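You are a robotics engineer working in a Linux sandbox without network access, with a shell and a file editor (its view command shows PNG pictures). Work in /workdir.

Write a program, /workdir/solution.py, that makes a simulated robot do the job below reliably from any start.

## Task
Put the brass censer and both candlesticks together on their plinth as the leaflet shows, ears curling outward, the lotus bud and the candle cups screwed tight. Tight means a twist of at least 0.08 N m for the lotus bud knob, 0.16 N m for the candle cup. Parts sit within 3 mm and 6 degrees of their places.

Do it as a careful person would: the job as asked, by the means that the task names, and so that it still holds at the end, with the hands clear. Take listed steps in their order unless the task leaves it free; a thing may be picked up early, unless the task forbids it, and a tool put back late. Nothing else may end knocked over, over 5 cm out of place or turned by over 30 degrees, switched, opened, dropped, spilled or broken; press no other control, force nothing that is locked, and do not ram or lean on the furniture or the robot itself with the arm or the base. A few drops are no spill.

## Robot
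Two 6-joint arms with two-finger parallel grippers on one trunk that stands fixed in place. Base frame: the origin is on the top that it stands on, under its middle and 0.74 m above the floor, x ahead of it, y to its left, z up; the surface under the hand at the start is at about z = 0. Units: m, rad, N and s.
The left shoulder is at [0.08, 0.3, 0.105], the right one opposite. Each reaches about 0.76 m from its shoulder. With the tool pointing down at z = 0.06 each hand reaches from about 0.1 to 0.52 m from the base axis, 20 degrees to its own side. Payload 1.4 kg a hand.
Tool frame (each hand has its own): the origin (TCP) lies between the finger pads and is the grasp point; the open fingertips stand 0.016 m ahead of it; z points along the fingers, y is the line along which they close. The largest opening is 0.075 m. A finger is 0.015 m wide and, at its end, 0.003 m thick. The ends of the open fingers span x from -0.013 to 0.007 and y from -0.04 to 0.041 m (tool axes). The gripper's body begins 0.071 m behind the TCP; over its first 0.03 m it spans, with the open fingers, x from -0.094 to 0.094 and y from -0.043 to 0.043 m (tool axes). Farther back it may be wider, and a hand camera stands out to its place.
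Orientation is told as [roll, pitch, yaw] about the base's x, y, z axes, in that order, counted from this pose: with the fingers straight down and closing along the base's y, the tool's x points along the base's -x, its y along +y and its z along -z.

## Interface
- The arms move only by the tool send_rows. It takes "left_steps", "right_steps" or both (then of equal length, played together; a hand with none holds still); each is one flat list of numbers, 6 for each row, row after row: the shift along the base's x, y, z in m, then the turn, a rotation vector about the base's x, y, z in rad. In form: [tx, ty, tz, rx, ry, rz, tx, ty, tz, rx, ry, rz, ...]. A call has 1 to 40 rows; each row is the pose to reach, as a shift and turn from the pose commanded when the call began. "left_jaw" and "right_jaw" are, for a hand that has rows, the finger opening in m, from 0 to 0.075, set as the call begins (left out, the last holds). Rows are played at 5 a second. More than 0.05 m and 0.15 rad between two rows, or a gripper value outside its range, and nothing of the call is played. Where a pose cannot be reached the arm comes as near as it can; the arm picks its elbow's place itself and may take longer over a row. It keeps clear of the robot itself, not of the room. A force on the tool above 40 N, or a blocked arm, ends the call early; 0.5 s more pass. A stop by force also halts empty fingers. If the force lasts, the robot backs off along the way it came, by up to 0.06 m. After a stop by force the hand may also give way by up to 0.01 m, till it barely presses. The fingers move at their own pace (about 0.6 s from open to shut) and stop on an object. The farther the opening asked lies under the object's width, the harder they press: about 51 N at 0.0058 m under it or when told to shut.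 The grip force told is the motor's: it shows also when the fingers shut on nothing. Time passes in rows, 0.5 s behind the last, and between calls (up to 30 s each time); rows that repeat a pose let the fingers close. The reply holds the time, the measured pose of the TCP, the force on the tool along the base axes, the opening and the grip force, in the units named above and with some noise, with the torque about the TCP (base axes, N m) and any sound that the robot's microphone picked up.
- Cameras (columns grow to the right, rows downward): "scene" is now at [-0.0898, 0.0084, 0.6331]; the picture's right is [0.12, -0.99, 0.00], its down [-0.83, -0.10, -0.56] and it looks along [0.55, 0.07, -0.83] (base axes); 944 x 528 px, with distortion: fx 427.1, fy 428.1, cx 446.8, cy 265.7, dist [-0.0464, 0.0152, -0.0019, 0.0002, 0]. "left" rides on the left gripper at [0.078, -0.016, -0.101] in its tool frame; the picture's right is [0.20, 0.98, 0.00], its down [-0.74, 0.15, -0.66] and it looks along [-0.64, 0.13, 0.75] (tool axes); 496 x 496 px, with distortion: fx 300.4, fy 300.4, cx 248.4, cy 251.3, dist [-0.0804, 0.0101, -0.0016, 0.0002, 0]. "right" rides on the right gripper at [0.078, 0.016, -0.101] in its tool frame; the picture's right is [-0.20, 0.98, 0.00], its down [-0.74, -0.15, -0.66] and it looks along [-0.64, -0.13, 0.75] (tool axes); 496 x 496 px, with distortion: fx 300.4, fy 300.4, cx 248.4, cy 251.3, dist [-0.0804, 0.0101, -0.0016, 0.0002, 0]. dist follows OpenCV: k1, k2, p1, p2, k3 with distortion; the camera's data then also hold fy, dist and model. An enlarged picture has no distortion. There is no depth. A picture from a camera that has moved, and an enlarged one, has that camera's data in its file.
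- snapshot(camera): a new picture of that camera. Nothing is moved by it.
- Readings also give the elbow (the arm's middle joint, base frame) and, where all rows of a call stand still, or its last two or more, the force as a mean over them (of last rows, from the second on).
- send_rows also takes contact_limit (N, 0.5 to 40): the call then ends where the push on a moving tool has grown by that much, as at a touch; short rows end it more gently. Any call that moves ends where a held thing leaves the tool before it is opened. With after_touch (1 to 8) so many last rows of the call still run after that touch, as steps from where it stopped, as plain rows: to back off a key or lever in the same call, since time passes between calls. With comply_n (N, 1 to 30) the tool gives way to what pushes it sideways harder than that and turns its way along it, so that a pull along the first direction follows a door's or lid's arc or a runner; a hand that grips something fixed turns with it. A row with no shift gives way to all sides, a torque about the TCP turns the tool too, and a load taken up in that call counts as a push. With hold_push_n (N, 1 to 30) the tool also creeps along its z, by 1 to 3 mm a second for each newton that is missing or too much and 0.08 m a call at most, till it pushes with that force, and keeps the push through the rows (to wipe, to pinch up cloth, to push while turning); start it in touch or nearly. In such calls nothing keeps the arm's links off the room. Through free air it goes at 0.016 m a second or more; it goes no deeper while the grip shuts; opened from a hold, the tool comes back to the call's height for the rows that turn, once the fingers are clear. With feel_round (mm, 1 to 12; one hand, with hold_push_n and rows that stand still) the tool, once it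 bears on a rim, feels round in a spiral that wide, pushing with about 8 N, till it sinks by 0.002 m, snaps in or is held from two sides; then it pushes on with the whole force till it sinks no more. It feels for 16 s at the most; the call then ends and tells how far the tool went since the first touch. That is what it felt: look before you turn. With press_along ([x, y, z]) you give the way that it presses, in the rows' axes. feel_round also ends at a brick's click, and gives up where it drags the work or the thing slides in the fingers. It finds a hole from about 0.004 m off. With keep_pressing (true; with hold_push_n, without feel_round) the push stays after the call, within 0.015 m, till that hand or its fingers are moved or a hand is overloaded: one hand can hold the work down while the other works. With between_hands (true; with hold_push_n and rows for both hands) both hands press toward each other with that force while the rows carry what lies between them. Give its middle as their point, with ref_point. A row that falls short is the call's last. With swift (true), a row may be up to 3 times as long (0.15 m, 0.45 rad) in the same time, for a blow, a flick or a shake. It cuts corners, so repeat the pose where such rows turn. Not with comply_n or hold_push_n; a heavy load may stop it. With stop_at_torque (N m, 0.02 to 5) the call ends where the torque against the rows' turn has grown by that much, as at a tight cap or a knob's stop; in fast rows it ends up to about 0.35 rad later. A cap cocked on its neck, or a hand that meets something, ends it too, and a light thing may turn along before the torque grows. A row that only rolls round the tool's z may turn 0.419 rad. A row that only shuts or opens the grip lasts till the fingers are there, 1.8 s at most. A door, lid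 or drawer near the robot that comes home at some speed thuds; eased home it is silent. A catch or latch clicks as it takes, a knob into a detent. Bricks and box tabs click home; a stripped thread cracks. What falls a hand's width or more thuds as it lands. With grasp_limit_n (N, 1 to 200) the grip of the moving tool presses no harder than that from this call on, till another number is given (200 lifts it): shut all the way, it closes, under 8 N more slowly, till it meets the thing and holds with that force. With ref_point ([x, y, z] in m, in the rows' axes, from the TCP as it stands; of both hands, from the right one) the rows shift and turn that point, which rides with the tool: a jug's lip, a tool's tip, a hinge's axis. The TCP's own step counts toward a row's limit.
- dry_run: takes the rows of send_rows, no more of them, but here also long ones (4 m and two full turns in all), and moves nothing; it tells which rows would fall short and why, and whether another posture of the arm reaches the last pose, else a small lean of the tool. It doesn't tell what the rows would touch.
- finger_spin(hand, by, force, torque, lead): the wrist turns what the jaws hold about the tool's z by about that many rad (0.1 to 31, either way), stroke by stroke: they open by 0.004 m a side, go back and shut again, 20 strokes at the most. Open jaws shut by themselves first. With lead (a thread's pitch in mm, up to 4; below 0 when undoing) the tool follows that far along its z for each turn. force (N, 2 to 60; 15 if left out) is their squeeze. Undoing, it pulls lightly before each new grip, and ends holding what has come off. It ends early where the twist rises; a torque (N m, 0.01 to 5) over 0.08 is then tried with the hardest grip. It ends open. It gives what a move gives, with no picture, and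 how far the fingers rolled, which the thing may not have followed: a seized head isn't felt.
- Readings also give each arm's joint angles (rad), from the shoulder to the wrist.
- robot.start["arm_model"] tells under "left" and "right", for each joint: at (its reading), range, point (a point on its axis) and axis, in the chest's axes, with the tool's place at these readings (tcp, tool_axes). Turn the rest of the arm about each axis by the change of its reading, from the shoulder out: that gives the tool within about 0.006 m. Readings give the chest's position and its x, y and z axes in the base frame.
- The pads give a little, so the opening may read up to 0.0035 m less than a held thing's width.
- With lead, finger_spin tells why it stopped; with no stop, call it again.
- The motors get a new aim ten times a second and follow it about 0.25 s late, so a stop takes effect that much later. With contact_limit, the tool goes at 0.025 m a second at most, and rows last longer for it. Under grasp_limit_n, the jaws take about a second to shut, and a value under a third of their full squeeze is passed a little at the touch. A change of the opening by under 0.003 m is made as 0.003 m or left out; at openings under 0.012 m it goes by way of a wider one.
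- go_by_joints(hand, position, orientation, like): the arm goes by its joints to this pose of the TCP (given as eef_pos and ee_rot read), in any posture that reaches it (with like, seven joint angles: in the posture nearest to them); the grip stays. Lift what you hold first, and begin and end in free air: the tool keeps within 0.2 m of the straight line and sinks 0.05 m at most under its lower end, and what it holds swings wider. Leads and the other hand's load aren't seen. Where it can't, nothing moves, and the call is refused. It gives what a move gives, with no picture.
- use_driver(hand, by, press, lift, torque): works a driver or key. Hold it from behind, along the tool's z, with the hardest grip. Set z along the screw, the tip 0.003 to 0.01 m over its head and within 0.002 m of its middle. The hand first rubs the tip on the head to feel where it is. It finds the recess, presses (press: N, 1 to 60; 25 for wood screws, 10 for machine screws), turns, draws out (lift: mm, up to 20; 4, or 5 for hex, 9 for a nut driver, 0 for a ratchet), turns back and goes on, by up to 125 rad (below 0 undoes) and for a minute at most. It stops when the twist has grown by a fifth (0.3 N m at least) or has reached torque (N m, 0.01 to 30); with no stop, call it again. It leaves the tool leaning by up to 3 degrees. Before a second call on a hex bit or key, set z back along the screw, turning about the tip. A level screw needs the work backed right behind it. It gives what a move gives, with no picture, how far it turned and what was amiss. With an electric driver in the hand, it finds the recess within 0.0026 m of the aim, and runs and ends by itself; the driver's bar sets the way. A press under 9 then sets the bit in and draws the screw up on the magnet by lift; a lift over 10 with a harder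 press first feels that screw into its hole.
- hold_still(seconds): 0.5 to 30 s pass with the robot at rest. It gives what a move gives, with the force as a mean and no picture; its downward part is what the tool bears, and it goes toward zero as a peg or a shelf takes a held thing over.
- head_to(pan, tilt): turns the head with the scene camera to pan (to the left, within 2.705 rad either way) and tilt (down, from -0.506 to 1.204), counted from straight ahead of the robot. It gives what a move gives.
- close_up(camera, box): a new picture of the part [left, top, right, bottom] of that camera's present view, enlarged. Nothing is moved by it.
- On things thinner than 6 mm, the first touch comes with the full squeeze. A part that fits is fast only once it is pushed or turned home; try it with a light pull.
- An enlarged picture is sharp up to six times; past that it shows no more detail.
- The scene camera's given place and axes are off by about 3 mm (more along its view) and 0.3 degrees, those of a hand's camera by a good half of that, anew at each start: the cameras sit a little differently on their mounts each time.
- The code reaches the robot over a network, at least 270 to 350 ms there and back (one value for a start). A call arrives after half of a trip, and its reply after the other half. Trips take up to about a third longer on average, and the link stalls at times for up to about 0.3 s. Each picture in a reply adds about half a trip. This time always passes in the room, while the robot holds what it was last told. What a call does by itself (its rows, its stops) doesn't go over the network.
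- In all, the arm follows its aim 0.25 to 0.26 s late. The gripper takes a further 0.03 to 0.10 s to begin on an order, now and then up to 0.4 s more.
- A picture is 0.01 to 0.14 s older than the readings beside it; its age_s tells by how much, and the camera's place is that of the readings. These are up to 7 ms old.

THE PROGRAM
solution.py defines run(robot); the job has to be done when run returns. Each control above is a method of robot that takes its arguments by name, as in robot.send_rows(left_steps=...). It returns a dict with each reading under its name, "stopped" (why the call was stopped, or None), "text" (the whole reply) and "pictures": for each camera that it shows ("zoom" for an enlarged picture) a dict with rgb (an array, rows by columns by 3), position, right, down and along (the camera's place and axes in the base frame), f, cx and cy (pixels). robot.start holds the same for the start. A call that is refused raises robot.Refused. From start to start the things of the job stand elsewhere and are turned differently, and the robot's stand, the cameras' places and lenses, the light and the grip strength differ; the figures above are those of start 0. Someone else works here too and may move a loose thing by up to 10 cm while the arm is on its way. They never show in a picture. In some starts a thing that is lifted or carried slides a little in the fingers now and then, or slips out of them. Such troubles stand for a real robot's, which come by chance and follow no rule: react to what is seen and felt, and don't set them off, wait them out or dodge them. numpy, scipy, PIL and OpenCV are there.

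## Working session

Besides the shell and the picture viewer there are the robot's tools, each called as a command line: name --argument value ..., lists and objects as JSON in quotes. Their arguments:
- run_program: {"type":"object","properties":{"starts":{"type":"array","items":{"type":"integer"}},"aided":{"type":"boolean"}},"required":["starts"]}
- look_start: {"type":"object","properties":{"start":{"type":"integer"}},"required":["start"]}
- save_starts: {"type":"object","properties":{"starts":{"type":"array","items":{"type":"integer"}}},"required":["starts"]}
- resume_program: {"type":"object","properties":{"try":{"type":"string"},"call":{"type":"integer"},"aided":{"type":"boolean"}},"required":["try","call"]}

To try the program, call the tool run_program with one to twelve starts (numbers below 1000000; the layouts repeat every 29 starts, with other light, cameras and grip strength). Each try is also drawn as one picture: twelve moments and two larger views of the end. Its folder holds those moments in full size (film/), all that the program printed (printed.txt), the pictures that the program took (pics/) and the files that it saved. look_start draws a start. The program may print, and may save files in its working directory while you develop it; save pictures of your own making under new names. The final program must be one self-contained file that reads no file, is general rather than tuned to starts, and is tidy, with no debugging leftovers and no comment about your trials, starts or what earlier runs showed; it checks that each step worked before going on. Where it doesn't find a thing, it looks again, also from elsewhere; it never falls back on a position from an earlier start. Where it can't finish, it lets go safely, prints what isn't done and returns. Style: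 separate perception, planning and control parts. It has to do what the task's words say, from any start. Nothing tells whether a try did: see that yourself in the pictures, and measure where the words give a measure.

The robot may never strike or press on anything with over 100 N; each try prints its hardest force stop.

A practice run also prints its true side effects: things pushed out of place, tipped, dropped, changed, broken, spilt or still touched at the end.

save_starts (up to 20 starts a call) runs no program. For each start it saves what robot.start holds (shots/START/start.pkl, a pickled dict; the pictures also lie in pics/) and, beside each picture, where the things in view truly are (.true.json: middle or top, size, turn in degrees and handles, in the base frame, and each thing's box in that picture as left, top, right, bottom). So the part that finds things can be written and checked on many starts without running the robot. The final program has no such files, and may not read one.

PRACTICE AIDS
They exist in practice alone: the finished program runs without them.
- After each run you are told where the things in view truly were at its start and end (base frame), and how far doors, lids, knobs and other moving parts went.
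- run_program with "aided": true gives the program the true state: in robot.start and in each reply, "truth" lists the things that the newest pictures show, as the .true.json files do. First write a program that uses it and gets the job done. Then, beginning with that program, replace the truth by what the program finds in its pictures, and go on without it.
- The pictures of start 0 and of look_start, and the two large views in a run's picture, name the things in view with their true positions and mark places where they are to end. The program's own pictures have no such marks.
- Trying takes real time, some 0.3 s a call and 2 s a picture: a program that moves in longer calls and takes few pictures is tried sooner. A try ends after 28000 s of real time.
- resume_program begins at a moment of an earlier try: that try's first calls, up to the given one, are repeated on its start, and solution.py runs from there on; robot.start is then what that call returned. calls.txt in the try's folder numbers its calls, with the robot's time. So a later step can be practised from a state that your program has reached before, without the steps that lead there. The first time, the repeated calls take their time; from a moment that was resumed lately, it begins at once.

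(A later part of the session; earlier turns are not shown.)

```bash
cd /workdir && cat src/60_drive.py; cat src/80_job.py
```

```text
# =============================================================================
# Control: talking to the robot
# =============================================================================

def line_between(start, end, speed):
    """Poses along a straight way, about speed (m) apart; the last step is a short one."""
    step = difference(end, start)
    count = int(max(norm(step[:3]) / speed, norm(step[3:]) / min(6 * speed, 0.1))) + 1
    shares = np.r_[(np.arange(count) + 0.6) / count, 1.0]
    return np.array([nudge(start, share * step) for share in shares])


def step_sizes(poses):
    """Length and angle of each step in a row of poses."""
    spins = Rotation.from_matrix(poses[1:, :3, :3] @ np.swapaxes(poses[:-1, :3, :3], 1, 2))
    return norm(np.diff(poses[:, :3, 3], axis=0)), spins.magnitude()


class Driver:
    """Keeps the robot's readings and commands, moves its hands, and takes its pictures.

    A hand's payload is what its motors' aims are set to bear, in kg; a negative one presses down.
    """

    BACKLASH = 0.0026
    FRICTION = np.array([3, 5, 3, 4, 3, 4]) * 1e-3

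    def __init__(self, robot):
        self.robot = robot
        self.rig = Rig(robot.start)
        self.arms = self.rig.arms
        self.readings = robot.start
        self.q = {side: self.read_angles(side) for side in SIDES}
        self.command = dict(self.q)
        self.lag = dict.fromkeys(SIDES, 0.0)
        self.payload = dict.fromkeys(SIDES, 0.0)
        self.load_point = {side: np.zeros(3) for side in SIDES}
        self.trim = {side: np.zeros(6) for side in SIDES}
        self.lenses = dict(robot.start["pictures"])

    def read_angles(self, side):
        spin = Rotation.from_euler("xyz", self.readings[side + "_ee_rot"]).as_matrix()
        q = self.arms[side].backward(make_pose(spin, self.readings[side + "_eef_pos"]) @ FINGERS_DOWN)
        return np.delete(self.readings[side + "_joint angles"], 2) if np.isnan(q).any() else q

    def frames(self, side):
        """Where the arm's joints and its tool truly are."""
        return self.arms[side].true_frames(self.q[side], self.lag[side], self.payload[side])

    def pose(self, side):
        return self.frames(side)[6]

    def width(self, side):
        return self.readings[side + "_width"]

    def call(self, name, passed=None, **arguments):
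        try:
            reply = getattr(self.robot, name)(**arguments)
        except self.robot.Refused as refusal:
            raise Trouble(f"the robot refused {name}: {refusal}") from refusal
        if "left_eef_pos" in reply:
            self.readings = reply
            for side in SIDES:
                self.note_angles(side, self.read_angles(side), (passed or {}).get(side, []))
        return reply

    def note_angles(self, side, q, passed=()):
        """Keeps new motor angles, and follows the first joint through its backlash."""
        turns = [angle for angle in passed if abs(angle - q[0]) > 0.02]
        for step in np.diff([self.q[side][0], *turns, q[0]]):
            self.lag[side] = float(np.clip(self.lag[side] - step / self.BACKLASH, -1, 1))
        self.q[side] = q

    def play(self, side, path, jaw=None, **options):
        """Plays rows of motor aims. Returns why they were stopped, if they were."""
        arm, corners = self.arms[side], np.r_[[self.command[side]], path]
        lengths, angles = step_sizes(arm.forward(corners))
        counts = np.maximum(lengths / 0.044, angles / 0.138).astype(int) + 1
        path = np.concatenate([np.linspace(a, b, n + 1)[1:] for a, b, n in zip(corners, corners[1:], counts)])
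        if jaw is not None:
            options[side + "_jaw"] = float(jaw)
        for rows in np.array_split(path, range(40, len(path), 40)):
            origin = arm.forward(self.command[side])
            options[side + "_steps"] = np.ravel([difference(pose, origin) for pose in arm.forward(rows)]).tolist()
            reply = self.call("send_rows", {side: rows[:, 0]}, **options)
            self.command[side] = rows[-1]
            stopped = reply["stopped"] or ("out of reach" if "out of reach" in reply["text"] else None)
            if stopped:
                self.relax(side)
                return stopped
        return None

    def relax(self, side):
        """Sets the robot's command, and the one kept here, to where the arm is."""
        self.payload[side], self.trim[side] = max(self.payload[side], 0.0), np.zeros(6)
        limits = JOINT_RANGE + [0.01, -0.01]
        self.command[side] = np.clip(self.q[side] + self.bearing(side, self.q[side]), *limits.T)
        pose = self.arms[side].forward(self.command[side])
        angles = Rotation.from_matrix((pose @ FINGERS_DOWN)[:3, :3]).as_euler("xyz")
        with contextlib.suppress(Trouble):
            self.call("go_by_joints", hand=side, position=pose[:3, 3].tolist(), orientation=angles.tolist(),
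                      like=np.insert(self.command[side], 2, 0).tolist())

    def bearing(self, side, q, payload=None):
        """The lead of the motors' aims that bears a payload."""
        payload = self.payload[side] if payload is None else payload
        return self.arms[side].lead(q, self.load_point[side], np.multiply.outer(payload, GRAVITY * UP))

    def swing(self, side, waypoints, speed=0.035, jaw=None):
        """Takes the arm along a polyline of joint angles, easing in and out."""
        corners = np.r_[[self.q[side]], np.reshape(waypoints, (-1, 6))]
        dense = np.concatenate([np.linspace(a, b, 12, endpoint=False) for a, b in zip(corners, corners[1:])]
                               + [corners[-1:]])
        lengths, angles = step_sizes(self.arms[side].forward(dense))
        cost = np.r_[0, np.cumsum(np.maximum(lengths / speed, angles / 0.125) + 1e-9)]
        ramp = 0.35 * np.arange(1.0, np.ceil(cost[-1]) + 3)
        pace = np.minimum(1, np.minimum(ramp, ramp[::-1]))
        q = np.array([np.interp(np.cumsum(pace) / pace.sum() * cost[-1], cost, column) for column in dense.T]).T
        self.trim[side] = np.zeros(6)
        return self.play(side, q + self.bearing(side, q), jaw)

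    def trace(self, side, poses, payloads=None, learn=0.0, **options):
        """Takes the tool through true poses, making up for load, friction and backlash.

        learn is how much of the miss at the end is trimmed away from now on.
        """
        arm = self.arms[side]
        payloads = np.broadcast_to(self.payload[side] if payloads is None else payloads, len(poses))
        last, *q = arm.solve(np.r_[[self.pose(side)], poses], 0.0, np.r_[self.payload[side], payloads])
        if (arm.margin(np.array(q)) < -0.03).any():
            raise Trouble(f"the {side} arm cannot follow its way")
        senses = [np.zeros(6)]
        for angles in q:
            moved = np.clip(np.nan_to_num(angles - last) / 0.002, -1, 1)
            senses.append(np.clip(senses[-1] + 2 * moved * (abs(moved) > 0.4), -1, 1))
            last = np.where(abs(moved) <= 0.4, last, angles)
        senses, q = np.array(senses[1:]), np.array(q)
        q[:, 0] += arm.errors[48] * (senses[:, 0] - self.lag[side] * (1 - abs(senses[:, 0])))
        self.payload[side] = float(payloads[-1])
        stopped = self.play(side, q + self.bearing(side, q, payloads) + self.trim[side] + senses * self.FRICTION,
                            **options)
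        if not stopped:
            self.trim[side] = self.trim[side] + learn * (q[-1] - self.q[side])
        return stopped

    def glide(self, side, pose, speed=0.012, learn=0.6, payload=None, late=False, **options):
        """Takes the tool straight to a true pose, by speed (m) a row at most.

        A new payload is taken up in the first rows, or with late in the last ones.
        """
        poses, old = line_between(self.pose(side), pose, speed), self.payload[side]
        ramp = (len(poses) - 2, len(poses)) if late else (0, min(3, len(poses)))
        payloads = np.interp(np.arange(len(poses)) + 1, ramp, (old, old if payload is None else payload))
        return self.trace(side, poses, payloads, learn, **options)

    def set_jaw(self, side, width):
        return self.play(side, np.tile(self.command[side], (4, 1)), width)

    def turn_head(self, pan, tilt):
        self.call("head_to", pan=float(pan), tilt=float(tilt))
        return self.snapshot("scene")

    def snapshot(self, camera):
        self.lenses[camera] = self.call("snapshot", camera=camera)["pictures"][camera]
        return self.view_of(self.lenses[camera], camera)

    def view_of(self, picture, camera):
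        if camera != "scene":
            self.note_angles(camera, self.rig.view(picture, camera).q)
        return self.rig.view(picture, camera, self.lag.get(camera, 0.0), self.payload.get(camera, 0.0))

    def wide_view(self, camera):
        """The camera's lens at its present pose, to work out what it would show."""
        view = self.rig.view(self.lenses[camera], camera)
        if camera != "scene":
            view.pose = self.pose(camera) @ self.rig.mounts[camera]
        return view

    def close_up(self, camera, points, border=0.012):
        """An enlarged picture of points with a border (m) around them; None if they are out of view."""
        wide = self.wide_view(camera)
        pixels = wide.pixels(points)
        pixels = pixels[wide.inside(pixels, -40)]
        if not len(pixels):
            return None
        pad = border * wide.scale_at(np.mean(points, 0))
        low, high = pixels.min(0) - pad, pixels.max(0) + pad
        half = np.minimum(np.maximum((high - low) / 2, wide.size.min() / 12), wide.size / 2)
        middle = np.clip((low + high) / 2, half, wide.size - half)
        box = np.round(np.r_[middle - half, middle + half]).astype(int).tolist()
        return self.view_of(self.call("close_up", camera=camera, box=box)["pictures"]["zoom"], camera)


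class Mover:
    """Takes the arms through free air."""

    def __init__(self, driver, scene, rng):
        self.driver, self.scene, self.rng = driver, scene, rng

    def grip(self, side):
        return self.scene.grip if self.scene.grip and self.scene.grip.side == side else None

    def bodies(self, side):
        """An arm as it stands, with the part in its hand."""
        frames, grip = self.driver.frames(side), self.grip(side)
        if grip:
            grip.part.pose = frames[6] @ grip.pose
        return robot_bodies(side, frames, self.driver.width(side)) + ([grip.part] if grip else [])

    def obstacles(self, side):
        return self.scene.things() + self.bodies(OTHER[side])

    def gaps(self, side, q):
        return clearance(self.driver.arms[side], q, self.driver.width(side), self.obstacles(side), self.grip(side))

    def route(self, side, goal, jaw=0.0):
        """Postures, close together, along a clear way to a goal."""
        start = self.driver.q[side]
        if np.isnan(goal).any():
            raise Trouble(f"the {side} arm does not reach there")
        corners = Router(self.driver.arms[side], start, goal, max(jaw, self.driver.width(side)), self.obstacles(side),
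                         self.grip(side)).route(self.rng)
        if corners is None:
            raise Trouble(f"the {side} arm has no clear way")
        return np.concatenate([np.linspace(a, b, 11)[1:] for a, b in zip([start, *corners], corners)])

    def follow(self, side, route, jaw=None):
        grip = self.grip(side)
        self.check(side, self.driver.swing(side, route, 0.028 if grip else 0.038, jaw))

    def check(self, side, stopped=None):
        """Raises Trouble if the part has left the hand, or the move was stopped."""
        grip = self.grip(side)
        if grip and (self.driver.width(side) < 0.35 * grip.hold.width or "left the tool" in str(stopped)):
            self.scene.forget(grip.part)
            self.driver.payload[side] = 0.0
            raise Trouble(f"the {grip.part.shape.name} slipped out of the fingers")
        if stopped:
            raise Trouble(f"the {side} arm was stopped: {stopped}")

    def travel(self, side, goal, jaw=None):
        if abs(self.driver.q[side] - goal).max() > 0.03:
            self.follow(side, self.route(side, goal, jaw or 0.0), jaw)

    def rise(self, side):
        """Takes a hand up above all parts by a short way."""
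        arm, q = self.driver.arms[side], self.driver.q[side]
        if self.driver.pose(side)[2, 3] > 0.21:
            return
        postures = waypoints_between(arm, np.array([q, q]), 200, 0.7, self.rng)
        postures = postures[(arm.forward(postures)[:, 2, 3] > 0.22) & (self.gaps(side, postures) > 0.02)]
        if len(postures):
            self.travel(side, postures[norm((postures - q) * JOINT_WEIGHTS).argmin()])

    def park(self, side, place=PARKED):
        if self.scene.missing():
            self.rise(side)
        self.travel(side, raised_posture(self.driver.arms[side], *place))


# =============================================================================
# The job
# =============================================================================

class Job:
    """Works through the leaflet's steps, always from what the scene is seen to be."""

    TRIES_FOR_A_STEP = 24
    TRIES_WITH_A_GRIP = 4

    def __init__(self, robot):
        rng = np.random.default_rng(0)
        self.driver, self.scene = Driver(robot), Scene()
        self.mover = Mover(self.driver, self.scene, rng)
        self.lookout = Lookout(self.driver, self.scene, self.mover, rng)
        self.planner = Planner(self.driver.arms, self.scene, rng)
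        self.hands = Hands(self.driver, self.scene, self.mover, self.lookout, self.planner)
        self.move, self.sought = None, []

    def assemble(self):
        tries, troubles = collections.Counter(), 0
        while seats := self.scene.pending() or self.final_check():
            tries[seats[0].shape] += 1
            try:
                if troubles:
                    self.recover(troubles)
                self.advance(seats)
                troubles = 0
            except (Trouble, np.linalg.LinAlgError) as trouble:
                log("TROUBLE", trouble)  #D
                troubles += 1
                if tries[seats[0].shape] > self.TRIES_FOR_A_STEP:
                    raise Trouble(str(trouble)) from trouble
            if tries[seats[0].shape] > 2 * self.TRIES_FOR_A_STEP:
                raise Trouble(f"the {seats[0].shape.name} cannot be brought to its seat")
            checkpoint(self)  #D

    def advance(self, seats):
        """Does the next piece of work toward finishing the seats of one step."""
        if self.scene.grip:
            return self.deliver(self.scene.grip, self.move)
        missing = self.scene.missing()
        if missing and (missing != self.sought or seats[0].shape in missing):
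            self.lookout.search()
            self.sought = self.scene.missing()
            if self.scene.pending() != seats:
                return None
        for seat in seats:
            if seat.part:
                return self.hands.tighten(seat)
        self.move = self.planner.next_move(seats)
        log("MOVE", self.move.part.shape.name, self.move.part.pose[:3, 3].round(3), self.move.grasp.side, self.move.part.shape.holds.index(self.move.grasp.hold), round(np.arccos(-self.move.grasp.pose[2, 2]) / DEG), round(self.move.grasp.cost, 1), self.move.seat and (bool(self.move.seat.base), self.move.seat.pose[:3, 3].round(3)))  #D
        return self.hands.take(self.move)

    def deliver(self, grip, move):
        """Brings the gripped part to its seat, by way of the other hand if need be; else sets it down."""
        move.tries += 1
        arm, seat = self.driver.arms[grip.side], move.seat
        if seat and (seat.base is None or seat.base.part) and move.tries <= self.TRIES_WITH_A_GRIP:
            if spin := self.planner.target(seat).spin_for(arm, grip):
                return self.hands.put(seat, *spin)
            if handover := self.planner.handover(grip, seat):
                log("HANDOVER", round(handover.cost, 1), grip.part.shape.holds.index(handover.taking.hold), handover.tool[:3, 3].round(3))  #D
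                return self.hands.hand_over(handover)
        return self.set_down(grip)

    def set_down(self, grip):
        seat = self.planner.place_to_rest(grip)
        log("SET DOWN", seat.pose[:3, 3].round(3))  #D
        self.hands.put(seat, *self.planner.target(seat).spin_for(self.driver.arms[grip.side], grip))

    def recover(self, troubles):
        """Gets the hands clear after trouble; if it lasts, looks at everything anew."""
        self.hands.get_clear()
        if troubles > 1:
            if not self.scene.grip:
                for side in SIDES:
                    self.mover.rise(side)
                    self.mover.park(side)
            self.lookout.check_plinth()
            for direction in self.lookout.HEAD_SEARCH:
                self.lookout.scan(self.driver.turn_head(*direction))

    def final_check(self):
        """Parks the arms and looks the set over. Returns the seats that need more work."""
        with contextlib.suppress(Trouble):
            self.hands.get_clear()
            for side in SIDES:
                self.mover.park(side)
            self.lookout.scan(self.lookout.face(self.scene.plinth.part.middle, 150) or self.driver.snapshot("scene"))
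        return self.scene.pending()

    def let_go(self):
        """Leaves whatever is held on the table, and parks the arms."""
        with contextlib.suppress(Trouble):
            self.hands.get_clear()
        for _ in range(3):
            with contextlib.suppress(Trouble):
                if self.scene.grip:
                    self.set_down(self.scene.grip)
        for side in SIDES:
            with contextlib.suppress(Trouble):
                self.hands.get_clear()
                self.mover.park(side)

    def undone(self):
        return [f"{seat.shape.name} not {'tight' if seat.part else 'in place'}" for seat in self.scene.seats if not seat.done]


def run(robot):
    robot = Recorder(robot)  #D
    job = Job(robot)
    try:
        job.lookout.survey()
        job.assemble()
        print("The censer and both candlesticks are assembled on the plinth.")
    except Trouble as trouble:
        job.let_go()
        print(f"Stopped: {trouble}. Not done: {', '.join(job.undone())}.")
```

```bash
cd /workdir && cat src/70_look.py
```

```text
# =============================================================================
# Control: keeping an eye on things
# =============================================================================

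class Lookout:
    """Takes pictures and keeps the scene up to date from them."""

    TOUR = ((0.32, 0.42, 0.23, -0.7, 0.75, -0.3), (0.41, 0.36, 0.24, -0.83, 0.6, 0.7),
            (0.3, 0.33, 0.22, -0.44, 0.78, -0.35), (0.35, 0.29, 0.25, -0.91, 0.78, -0.35),
            (0.36, 0.27, 0.21, -0.48, 0.36, -0.27), (0.37, 0.25, 0.26, -0.35, 0.49, 0.53),
            (0.3, 0.16, 0.22, -0.9, 0.55, 0.24), (0.24, 0.08, 0.21, -0.54, 0.68, -0.71),
            (0.26, 0.06, 0.23, -0.09, 0.73, 0.16), (0.4, 0.02, 0.21, -0.44, 0.52, 0.18),
            (0.42, 0.13, 0.26, 0.23, 0.6, -0.38), (0.36, 0.17, 0.21, 0.1, 0.48, 0.24))
    HEAD_TOUR = (0.4, 0.75), (-0.4, 0.75), (0, 0.6), (0, 0.95)
    HEAD_SEARCH = (0, 1.05), (0.9, 1.0), (-0.9, 1.0)
    HAND_SEARCH = [(0.21, heading, 0.23, 0.5) for heading in (1.7, 1.1, 0.5, -0.1, -0.7)]
    LOOSE = {"scene": spread(0.7, 0.7, 0.7, 0.03, 0.03, 0.03), "left": spread(0.05, 0.05, 0.05, 0.01, 0.01, 0.01),
             "right": spread(0.05, 0.05, 0.05, 0.01, 0.01, 0.01)}

    def __init__(self, driver, scene, mover, rng):
        self.driver, self.scene, self.mover, self.rng = driver, scene, mover, rng
        self.puzzles = []

    def blockers(self, without=()):
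        bodies = self.scene.things() + self.mover.bodies("left") + self.mover.bodies("right")
        return [body for body in bodies if body not in without]

    # --- Getting to know the robot and the table

    def survey(self):
        """Calibrates the arms and cameras, and finds all things."""
        views = self.calibrate()
        leaflet = find_leaflet(self.driver.rig.landmarks, self.rng)
        self.scene.fixtures += [leaflet] if leaflet else []
        self.search()
        if not self.scene.plinth.part:
            raise Trouble("the plinth is nowhere to be seen")
        self.level(views)
        self.measure_plinth(self.scene.plinth.part)
        self.scene.note_table()

    def calibrate(self):
        """Takes overlapping pictures with all cameras and adjusts the rig to them; returns the views."""
        driver, views = self.driver, []
        for side, arm in driver.arms.items():
            place = driver.pose(side)[:2, 3]
            driver.swing(side, [arm.backward(tool_pose([*place, *way[:1]], 0, way[1])) for way in ((0.165, 0.15), (0.23, 0.6))])
            driver.relax(side)
            self.mover.travel(side, raised_posture(arm, *PARKED))
        views += [driver.turn_head(*direction) for direction in self.HEAD_TOUR]
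        views.append(driver.close_up("scene", np.array([[0.55, 0.25, 0.1], [0.55, -0.25, 0.1]]), 0.05))
        for side, arm in driver.arms.items():
            for x, y, z, heading, tilt, roll in self.TOUR:
                tool = tool_pose([x, y * arm.sign, z], heading * arm.sign, tilt) @ turn(2, roll * arm.sign)
                self.mover.travel(side, arm.backward(tool))
                views.append(driver.snapshot(side))
            self.mover.travel(side, raised_posture(arm, *PARKED))
        fitting = driver.rig.calibrate(views)
        log("cal", fitting)  #D
        if np.median(fitting) < 15:
            raise Trouble("the pictures show too little to calibrate the arms")
        return views

    def level(self, views):
        """Lays the calibrated frame's z = 0 on the table, as the standing parts show it from several sides."""
        points, spreads, masks = [], [], [past_fingers(view) for view in views]
        for part in [part for part in self.scene.loose if lean_of(part.pose) < DEG]:
            seeing = [view for view, mask in zip(views, masks) if view.inside(pixels := view.pixels(part.box)).all()
                      and mask[tuple(pixels.astype(int).T[::-1])].all()]
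            seeing = [views[0]] + sorted(seeing, key=lambda view: -view.scale_at(part.middle))[:4]
            probe = Body(part.shape, part.pose, spread(4, 4, 5, 0.3, 0.3, 3))
            fit_bodies([probe], seeing, self.scene.things([part]), reach=6 * MM)
            if probe.support > SURE - 0.1:
                points.append(probe.pose[:3, 3])
                spreads.append(np.hypot(probe.doubt[2, 2] ** 0.5, 0.4 * MM))
        change = table_plane(np.reshape(points, (-1, 3)), np.array(spreads))
        log("level", mm(difference(change, np.eye(4))), "rest", (apply(change, np.reshape(points, (-1, 3)))[:, 2] / MM).round(1), (np.array(spreads) / MM).round(1))  #D
        self.driver.rig.move_frame(change)
        eye = self.driver.wide_view("scene").eye
        for body in self.scene.things():
            height, ray = body.pose[2, 3] * (lean_of(body.pose) > DEG), apply(change, body.pose[:3, 3]) - eye
            body.pose = make_pose(body.pose[:3, :3], eye + ray * (height - eye[2]) / ray[2])

    def measure_plinth(self, plinth):
        self.face(plinth.middle, 150)
        views = [self.driver.close_up("scene", apply(plinth.pose, [[x, 0, PLINTH_TOP]]), 0.085) for x in (-0.125, 0, 0.125)]
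        plinth.pose, plinth.doubt = standing(*plinth.pose[:2, 3], 0, yaw_of(plinth.pose)), spread(5, 5, 0.5, 0.1, 0.1, 2)
        self.fit([plinth], [view for view in views if view], [self.scene.plinth.part], 9 * MM, "plinth")

    # --- Finding things

    def search(self):
        """Looks until all is found: from the head with the arms out of the way, then from the hands."""
        for place in (PARKED, PARKED_IN_FRONT):
            for side in SIDES:
                self.mover.park(side, place)
            for direction in self.HEAD_SEARCH:
                self.scan(self.driver.turn_head(*direction))
                if self.scene.plinth.part and not self.scene.missing():
                    return
            self.check_seats()
        for side, arm in self.driver.arms.items():
            self.mover.park(OTHER[side])
            for place in self.HAND_SEARCH:
                if self.scene.missing():
                    with contextlib.suppress(Trouble):
                        self.mover.travel(side, raised_posture(arm, *place), WIDE_OPEN)
                    self.scan(self.driver.snapshot(side))

    def review(self, side, point):
        """Looks around a point from the head and from a hand. Returns whether anything has changed."""
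        view = self.face(point) or self.driver.snapshot("scene")
        return self.scan(view) | self.scan(self.driver.snapshot(side))

    def scan(self, view):
        """Forgets the parts that a wide view shows to be gone, and notes new ones. Returns whether there were any."""
        scene = self.scene
        if not scene.plinth.part:
            scene.plinth.part = find_plinth(view, self.blockers())
        before = [part for part in scene.things() if part.shape.holds]
        shares = dict(zip(before, brass_shown(view, before, self.blockers(before))))
        log("  scan", view.camera, [(p.shape.name[-4:], round(float(a), 2), round(float(b), 2)) for p, (a, b) in shares.items() if a > 0.3 and b < 0.75])  #D
        keep("scan", view, bodies=[(b.shape.name, b.pose) for b in scene.things()], qs=dict(self.driver.q))  #D
        for part, (shown, brass) in shares.items():
            if shown > 0.35 and brass < 0.45:
                scene.forget(part)
        tried = [] if scene.missing() else list(self.puzzles)
        while blobs := [(place, radius) for place, radius in brass_blobs(view, self.blockers())
                        if all(norm(place - other) > 0.012 for other in tried)]:
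            tried.append(blobs[0][0])
            part = self.examine(view.camera, *blobs[0])
            if not part:
                self.puzzles.append(blobs[0][0])
                continue
            scene.loose.append(part)
            scene.fixtures += post_under(part)
            if scene.shortage(part.shape) < 0:
                twins = [twin for twin in scene.loose if twin.shape is part.shape]
                unseen = [twin for twin in twins if twin in shares and shares[twin][0] <= 0.35]
                for twin in unseen or [min(twins, key=lambda twin: twin.support)]:
                    scene.forget(twin)
        return set(before) != {part for part in scene.things() if part.shape.holds}

    def examine(self, camera, place, radius):
        """The part that a patch of brass is: standing as usual, or else a missing one that has fallen."""
        view, known, plinth = self.driver.close_up(camera, place[None], radius + 0.035), self.blockers(), self.scene.plinth.part
        if view is None:
            return None
        part = identify(view, place, radius, [(shape, rest) for shape in PARTS for rest in usual_rests(shape)], known)
        if not part and self.scene.table is not None:
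            on_plinth = plinth.shape.distance(apply(inverse(plinth.pose), place[None]))[0] < 0.01
            part = identify(view, place, radius, [(shape, shift(z=height) @ rest) for shape in self.scene.missing()
                                                  for rest in shape.rests for height in (0, PLINTH_TOP)[:1 + on_plinth]], known)
        log("  blob", camera, place.round(3), round(radius, 3), part and (part.shape.name, part.pose[:3, 3].round(4), round(part.support, 2), round(lean_of(part.pose) / DEG)))  #D
        keep("blob", view, place=place, radius=radius, bodies=[(b.shape.name, b.pose) for b in self.scene.things()], qs=dict(self.driver.q), post=[(part.shape.name, part.pose)] if part else [])  #D
        return part

    def check_plinth(self):
        """Finds the plinth anew; if it has been moved, all that is on it goes along."""
        known = self.scene.plinth.part
        found = find_plinth(self.face(known.middle, 150) or self.driver.snapshot("scene"), self.blockers([known]))
        if found:
            offset = inverse(known.pose) @ found.pose
            found.pose = found.pose @ turn(2, np.pi * (offset[0, 0] < 0))
            self.measure_plinth(found)
            if found.support > LIKELY and norm(difference(found.pose, known.pose) * [1, 1, 0, 0, 0, 0.15]) > 3 * MM:
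                self.scene.carry(self.scene.plinth, found.pose)

    def check_seats(self):
        """Looks whether missing parts are in or on their seats."""
        for seat in self.scene.seats if self.scene.table is not None else ():
            if not seat.part and seat.base.part and self.scene.shortage(seat.shape) > 0:
                heights = {0.0, THREAD * (seat.twist > 0), min(seat.entry, 0.02)}
                parts = [Body(seat.shape, seat.raised(height), spread(3, 3, 1.5, 4, 4, 4)) for height in heights]
                views = self.zooms([], np.concatenate([part.box for part in parts]))
                for part in parts:
                    self.fit([part], views, tag="seat")
                part = max(parts, key=lambda part: part.support)
                if part.support > SURE and brass_shown(views[0], [part], [])[0][1] > 0.7:
                    self.settle(seat, part)

    def settle(self, seat, part):
        """Notes a part as seated if it is, and else as loose."""
        self.scene.forget(part)
        self.scene.fill(seat if seat.base and seat.takes(part) else Seat(part.shape), part)

    # --- Measuring things

    def face(self, point, border=70):
        """Turns the head to a point unless that is well in view; returns the new view, if any."""
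        view = self.driver.wide_view("scene")
        if view.inside(view.pixels(point), border):
            return None
        way = point - view.eye
        return self.driver.turn_head(np.arctan2(way[1], way[0]), min(1.2, np.arctan2(-way[2], norm(way[:2]))))

    def zooms(self, sides, points):
        self.face(points.mean(0))
        views = [self.driver.close_up(camera, points, 0.009) for camera in ["scene", *sides]]
        return [view for view in views if view]

    def fit(self, bodies, views, without=(), reach=4 * MM, tag=""):
        others = self.blockers([*bodies, *without])
        prior = [(b.shape if b.shape.name == "stack" else b.shape.name, b.pose, b.doubt) for b in bodies]  #D
        found = fit_bodies(bodies, views, others, [self.LOOSE[view.camera] for view in views], reach)
        log_fit(self, tag, bodies, views, prior, found, without, reach)  #D

    def locate(self, part, side):
        """Measures a loose part from the hand that is about to take it."""
        tilt = 0.25 if lean_of(part.pose) < 1.5 * DEG else 2 if part.shape is EAR else 5
        part.doubt = spread(3, 3, 1.5, tilt, tilt, 4)
        self.fit([part], self.zooms([side], part.box), reach=9 * MM, tag="locate")
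        if part.support < LIKELY:
            self.scene.forget(part)
            raise Trouble(f"the {part.shape.name} is not where it was")

    def guide(self, seat):
        """What a seat is on, as one body, and the parts that this is made of."""
        base = self.scene.plinth
        parts = [base.part] if seat.base is base else [p for p in self.scene.stack(seat.base) if p is not seat.part]
        guide = merged(parts)
        guide.doubt = spread(1.2, 1.2, 0.8, 0.12, 0.12, 0.15 if seat.base is base else 1.5)
        return guide, parts

    def around(self, seat):
        """Points around the mouth of a seat."""
        span = 0.05 if seat.base is self.scene.plinth else 0.03
        return apply(seat.raised(seat.entry - 0.02), [(x, y, 0) for x in (-span, span) for y in (-span, span)])

    def measure_grip(self, seat=None, sides=()):
        """Measures how the gripped part sits in the hand, and with it the seat that it is near."""
        grip = self.scene.grip
        part, tool = grip.part, self.driver.pose(grip.side)
        part.pose = tool @ grip.pose
        views = self.zooms([grip.side, *sides], np.r_[part.box, self.around(seat)] if seat else part.box)
        guide, members = self.guide(seat) if seat else (None, [])
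        slid = [(0, 0)] + list(itertools.product((0, 5 * MM, 10 * MM), (0, -12 * DEG, 12 * DEG, -25 * DEG, 25 * DEG)))[1:]
        tries = []
        for drop, swing in slid:
            pivot = make_pose(tool[:3, :3], apply(part.pose, grip.hold.point))
            pose = shift(z=-drop) @ pivot @ turn(1, swing) @ inverse(pivot) @ part.pose
            bodies = [Body(part.shape, pose, doubt_at(spread(2, 1, 2, 1.5, 4, 1.5), pivot, pose[:3, 3]))]
            bodies += [copy.copy(guide)] if seat else []
            self.fit(bodies, views, [part] + members, tag="grip")
            tries.append(bodies)
            if bodies[0].support > SURE - 0.05 * (len(tries) == 1):
                break
        bodies = max(tries, key=lambda bodies: bodies[0].support + 0.05 * (bodies is tries[0]))
        if bodies[0].support < LIKELY - 0.1:
            raise Trouble(f"the {part.shape.name} cannot be made out in the hand")
        part.pose = bodies[0].pose
        grip.pose = inverse(self.driver.pose(grip.side)) @ part.pose
        if seat:
            self.note_guide(seat, bodies[1])

    def sight_offered(self, side):
        """The gripped part as the other hand sees it."""
        part = self.scene.grip.part
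        probe = Body(part.shape, part.pose, spread(2, 2, 2, 0.7, 0.7, 0.7))
        self.fit([probe], self.zooms([side], part.box), [part], 6 * MM, "offered")
        if probe.support < LIKELY:
            raise Trouble(f"the {side} hand does not see the {part.shape.name}")
        return probe

    def note_guide(self, seat, guide):
        if guide.support < LIKELY - 0.15:
            raise Trouble(f"the {seat.base.shape.name} is not where it was")
        self.scene.carry(seat.base, guide.pose)

    def inspect(self, seat, sides):
        """Measures how a part sits in its seat."""
        part = seat.part
        guide, members = self.guide(seat)
        probe = Body(part.shape, part.pose, spread(1.5, 1.5, 1.5, *[3 if part.shape is EAR else 1] * 2, 3))
        self.fit([probe, guide], self.zooms(sides, np.r_[part.box, self.around(seat)]), [part] + members, tag="inspect")
        if probe.support < LIKELY - 0.1:
            self.scene.forget(part)
            raise Trouble(f"the {part.shape.name} is not seen in its seat")
        self.note_guide(seat, guide)
        part.pose = probe.pose
        log("  SEAT", part.shape.name, (np.array(seat.error(part)) / [MM, MM, DEG]).round(1))  #D
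        self.settle(seat, part)
        if not seat.part:
            raise Trouble(f"the {part.shape.name} does not sit right")
```

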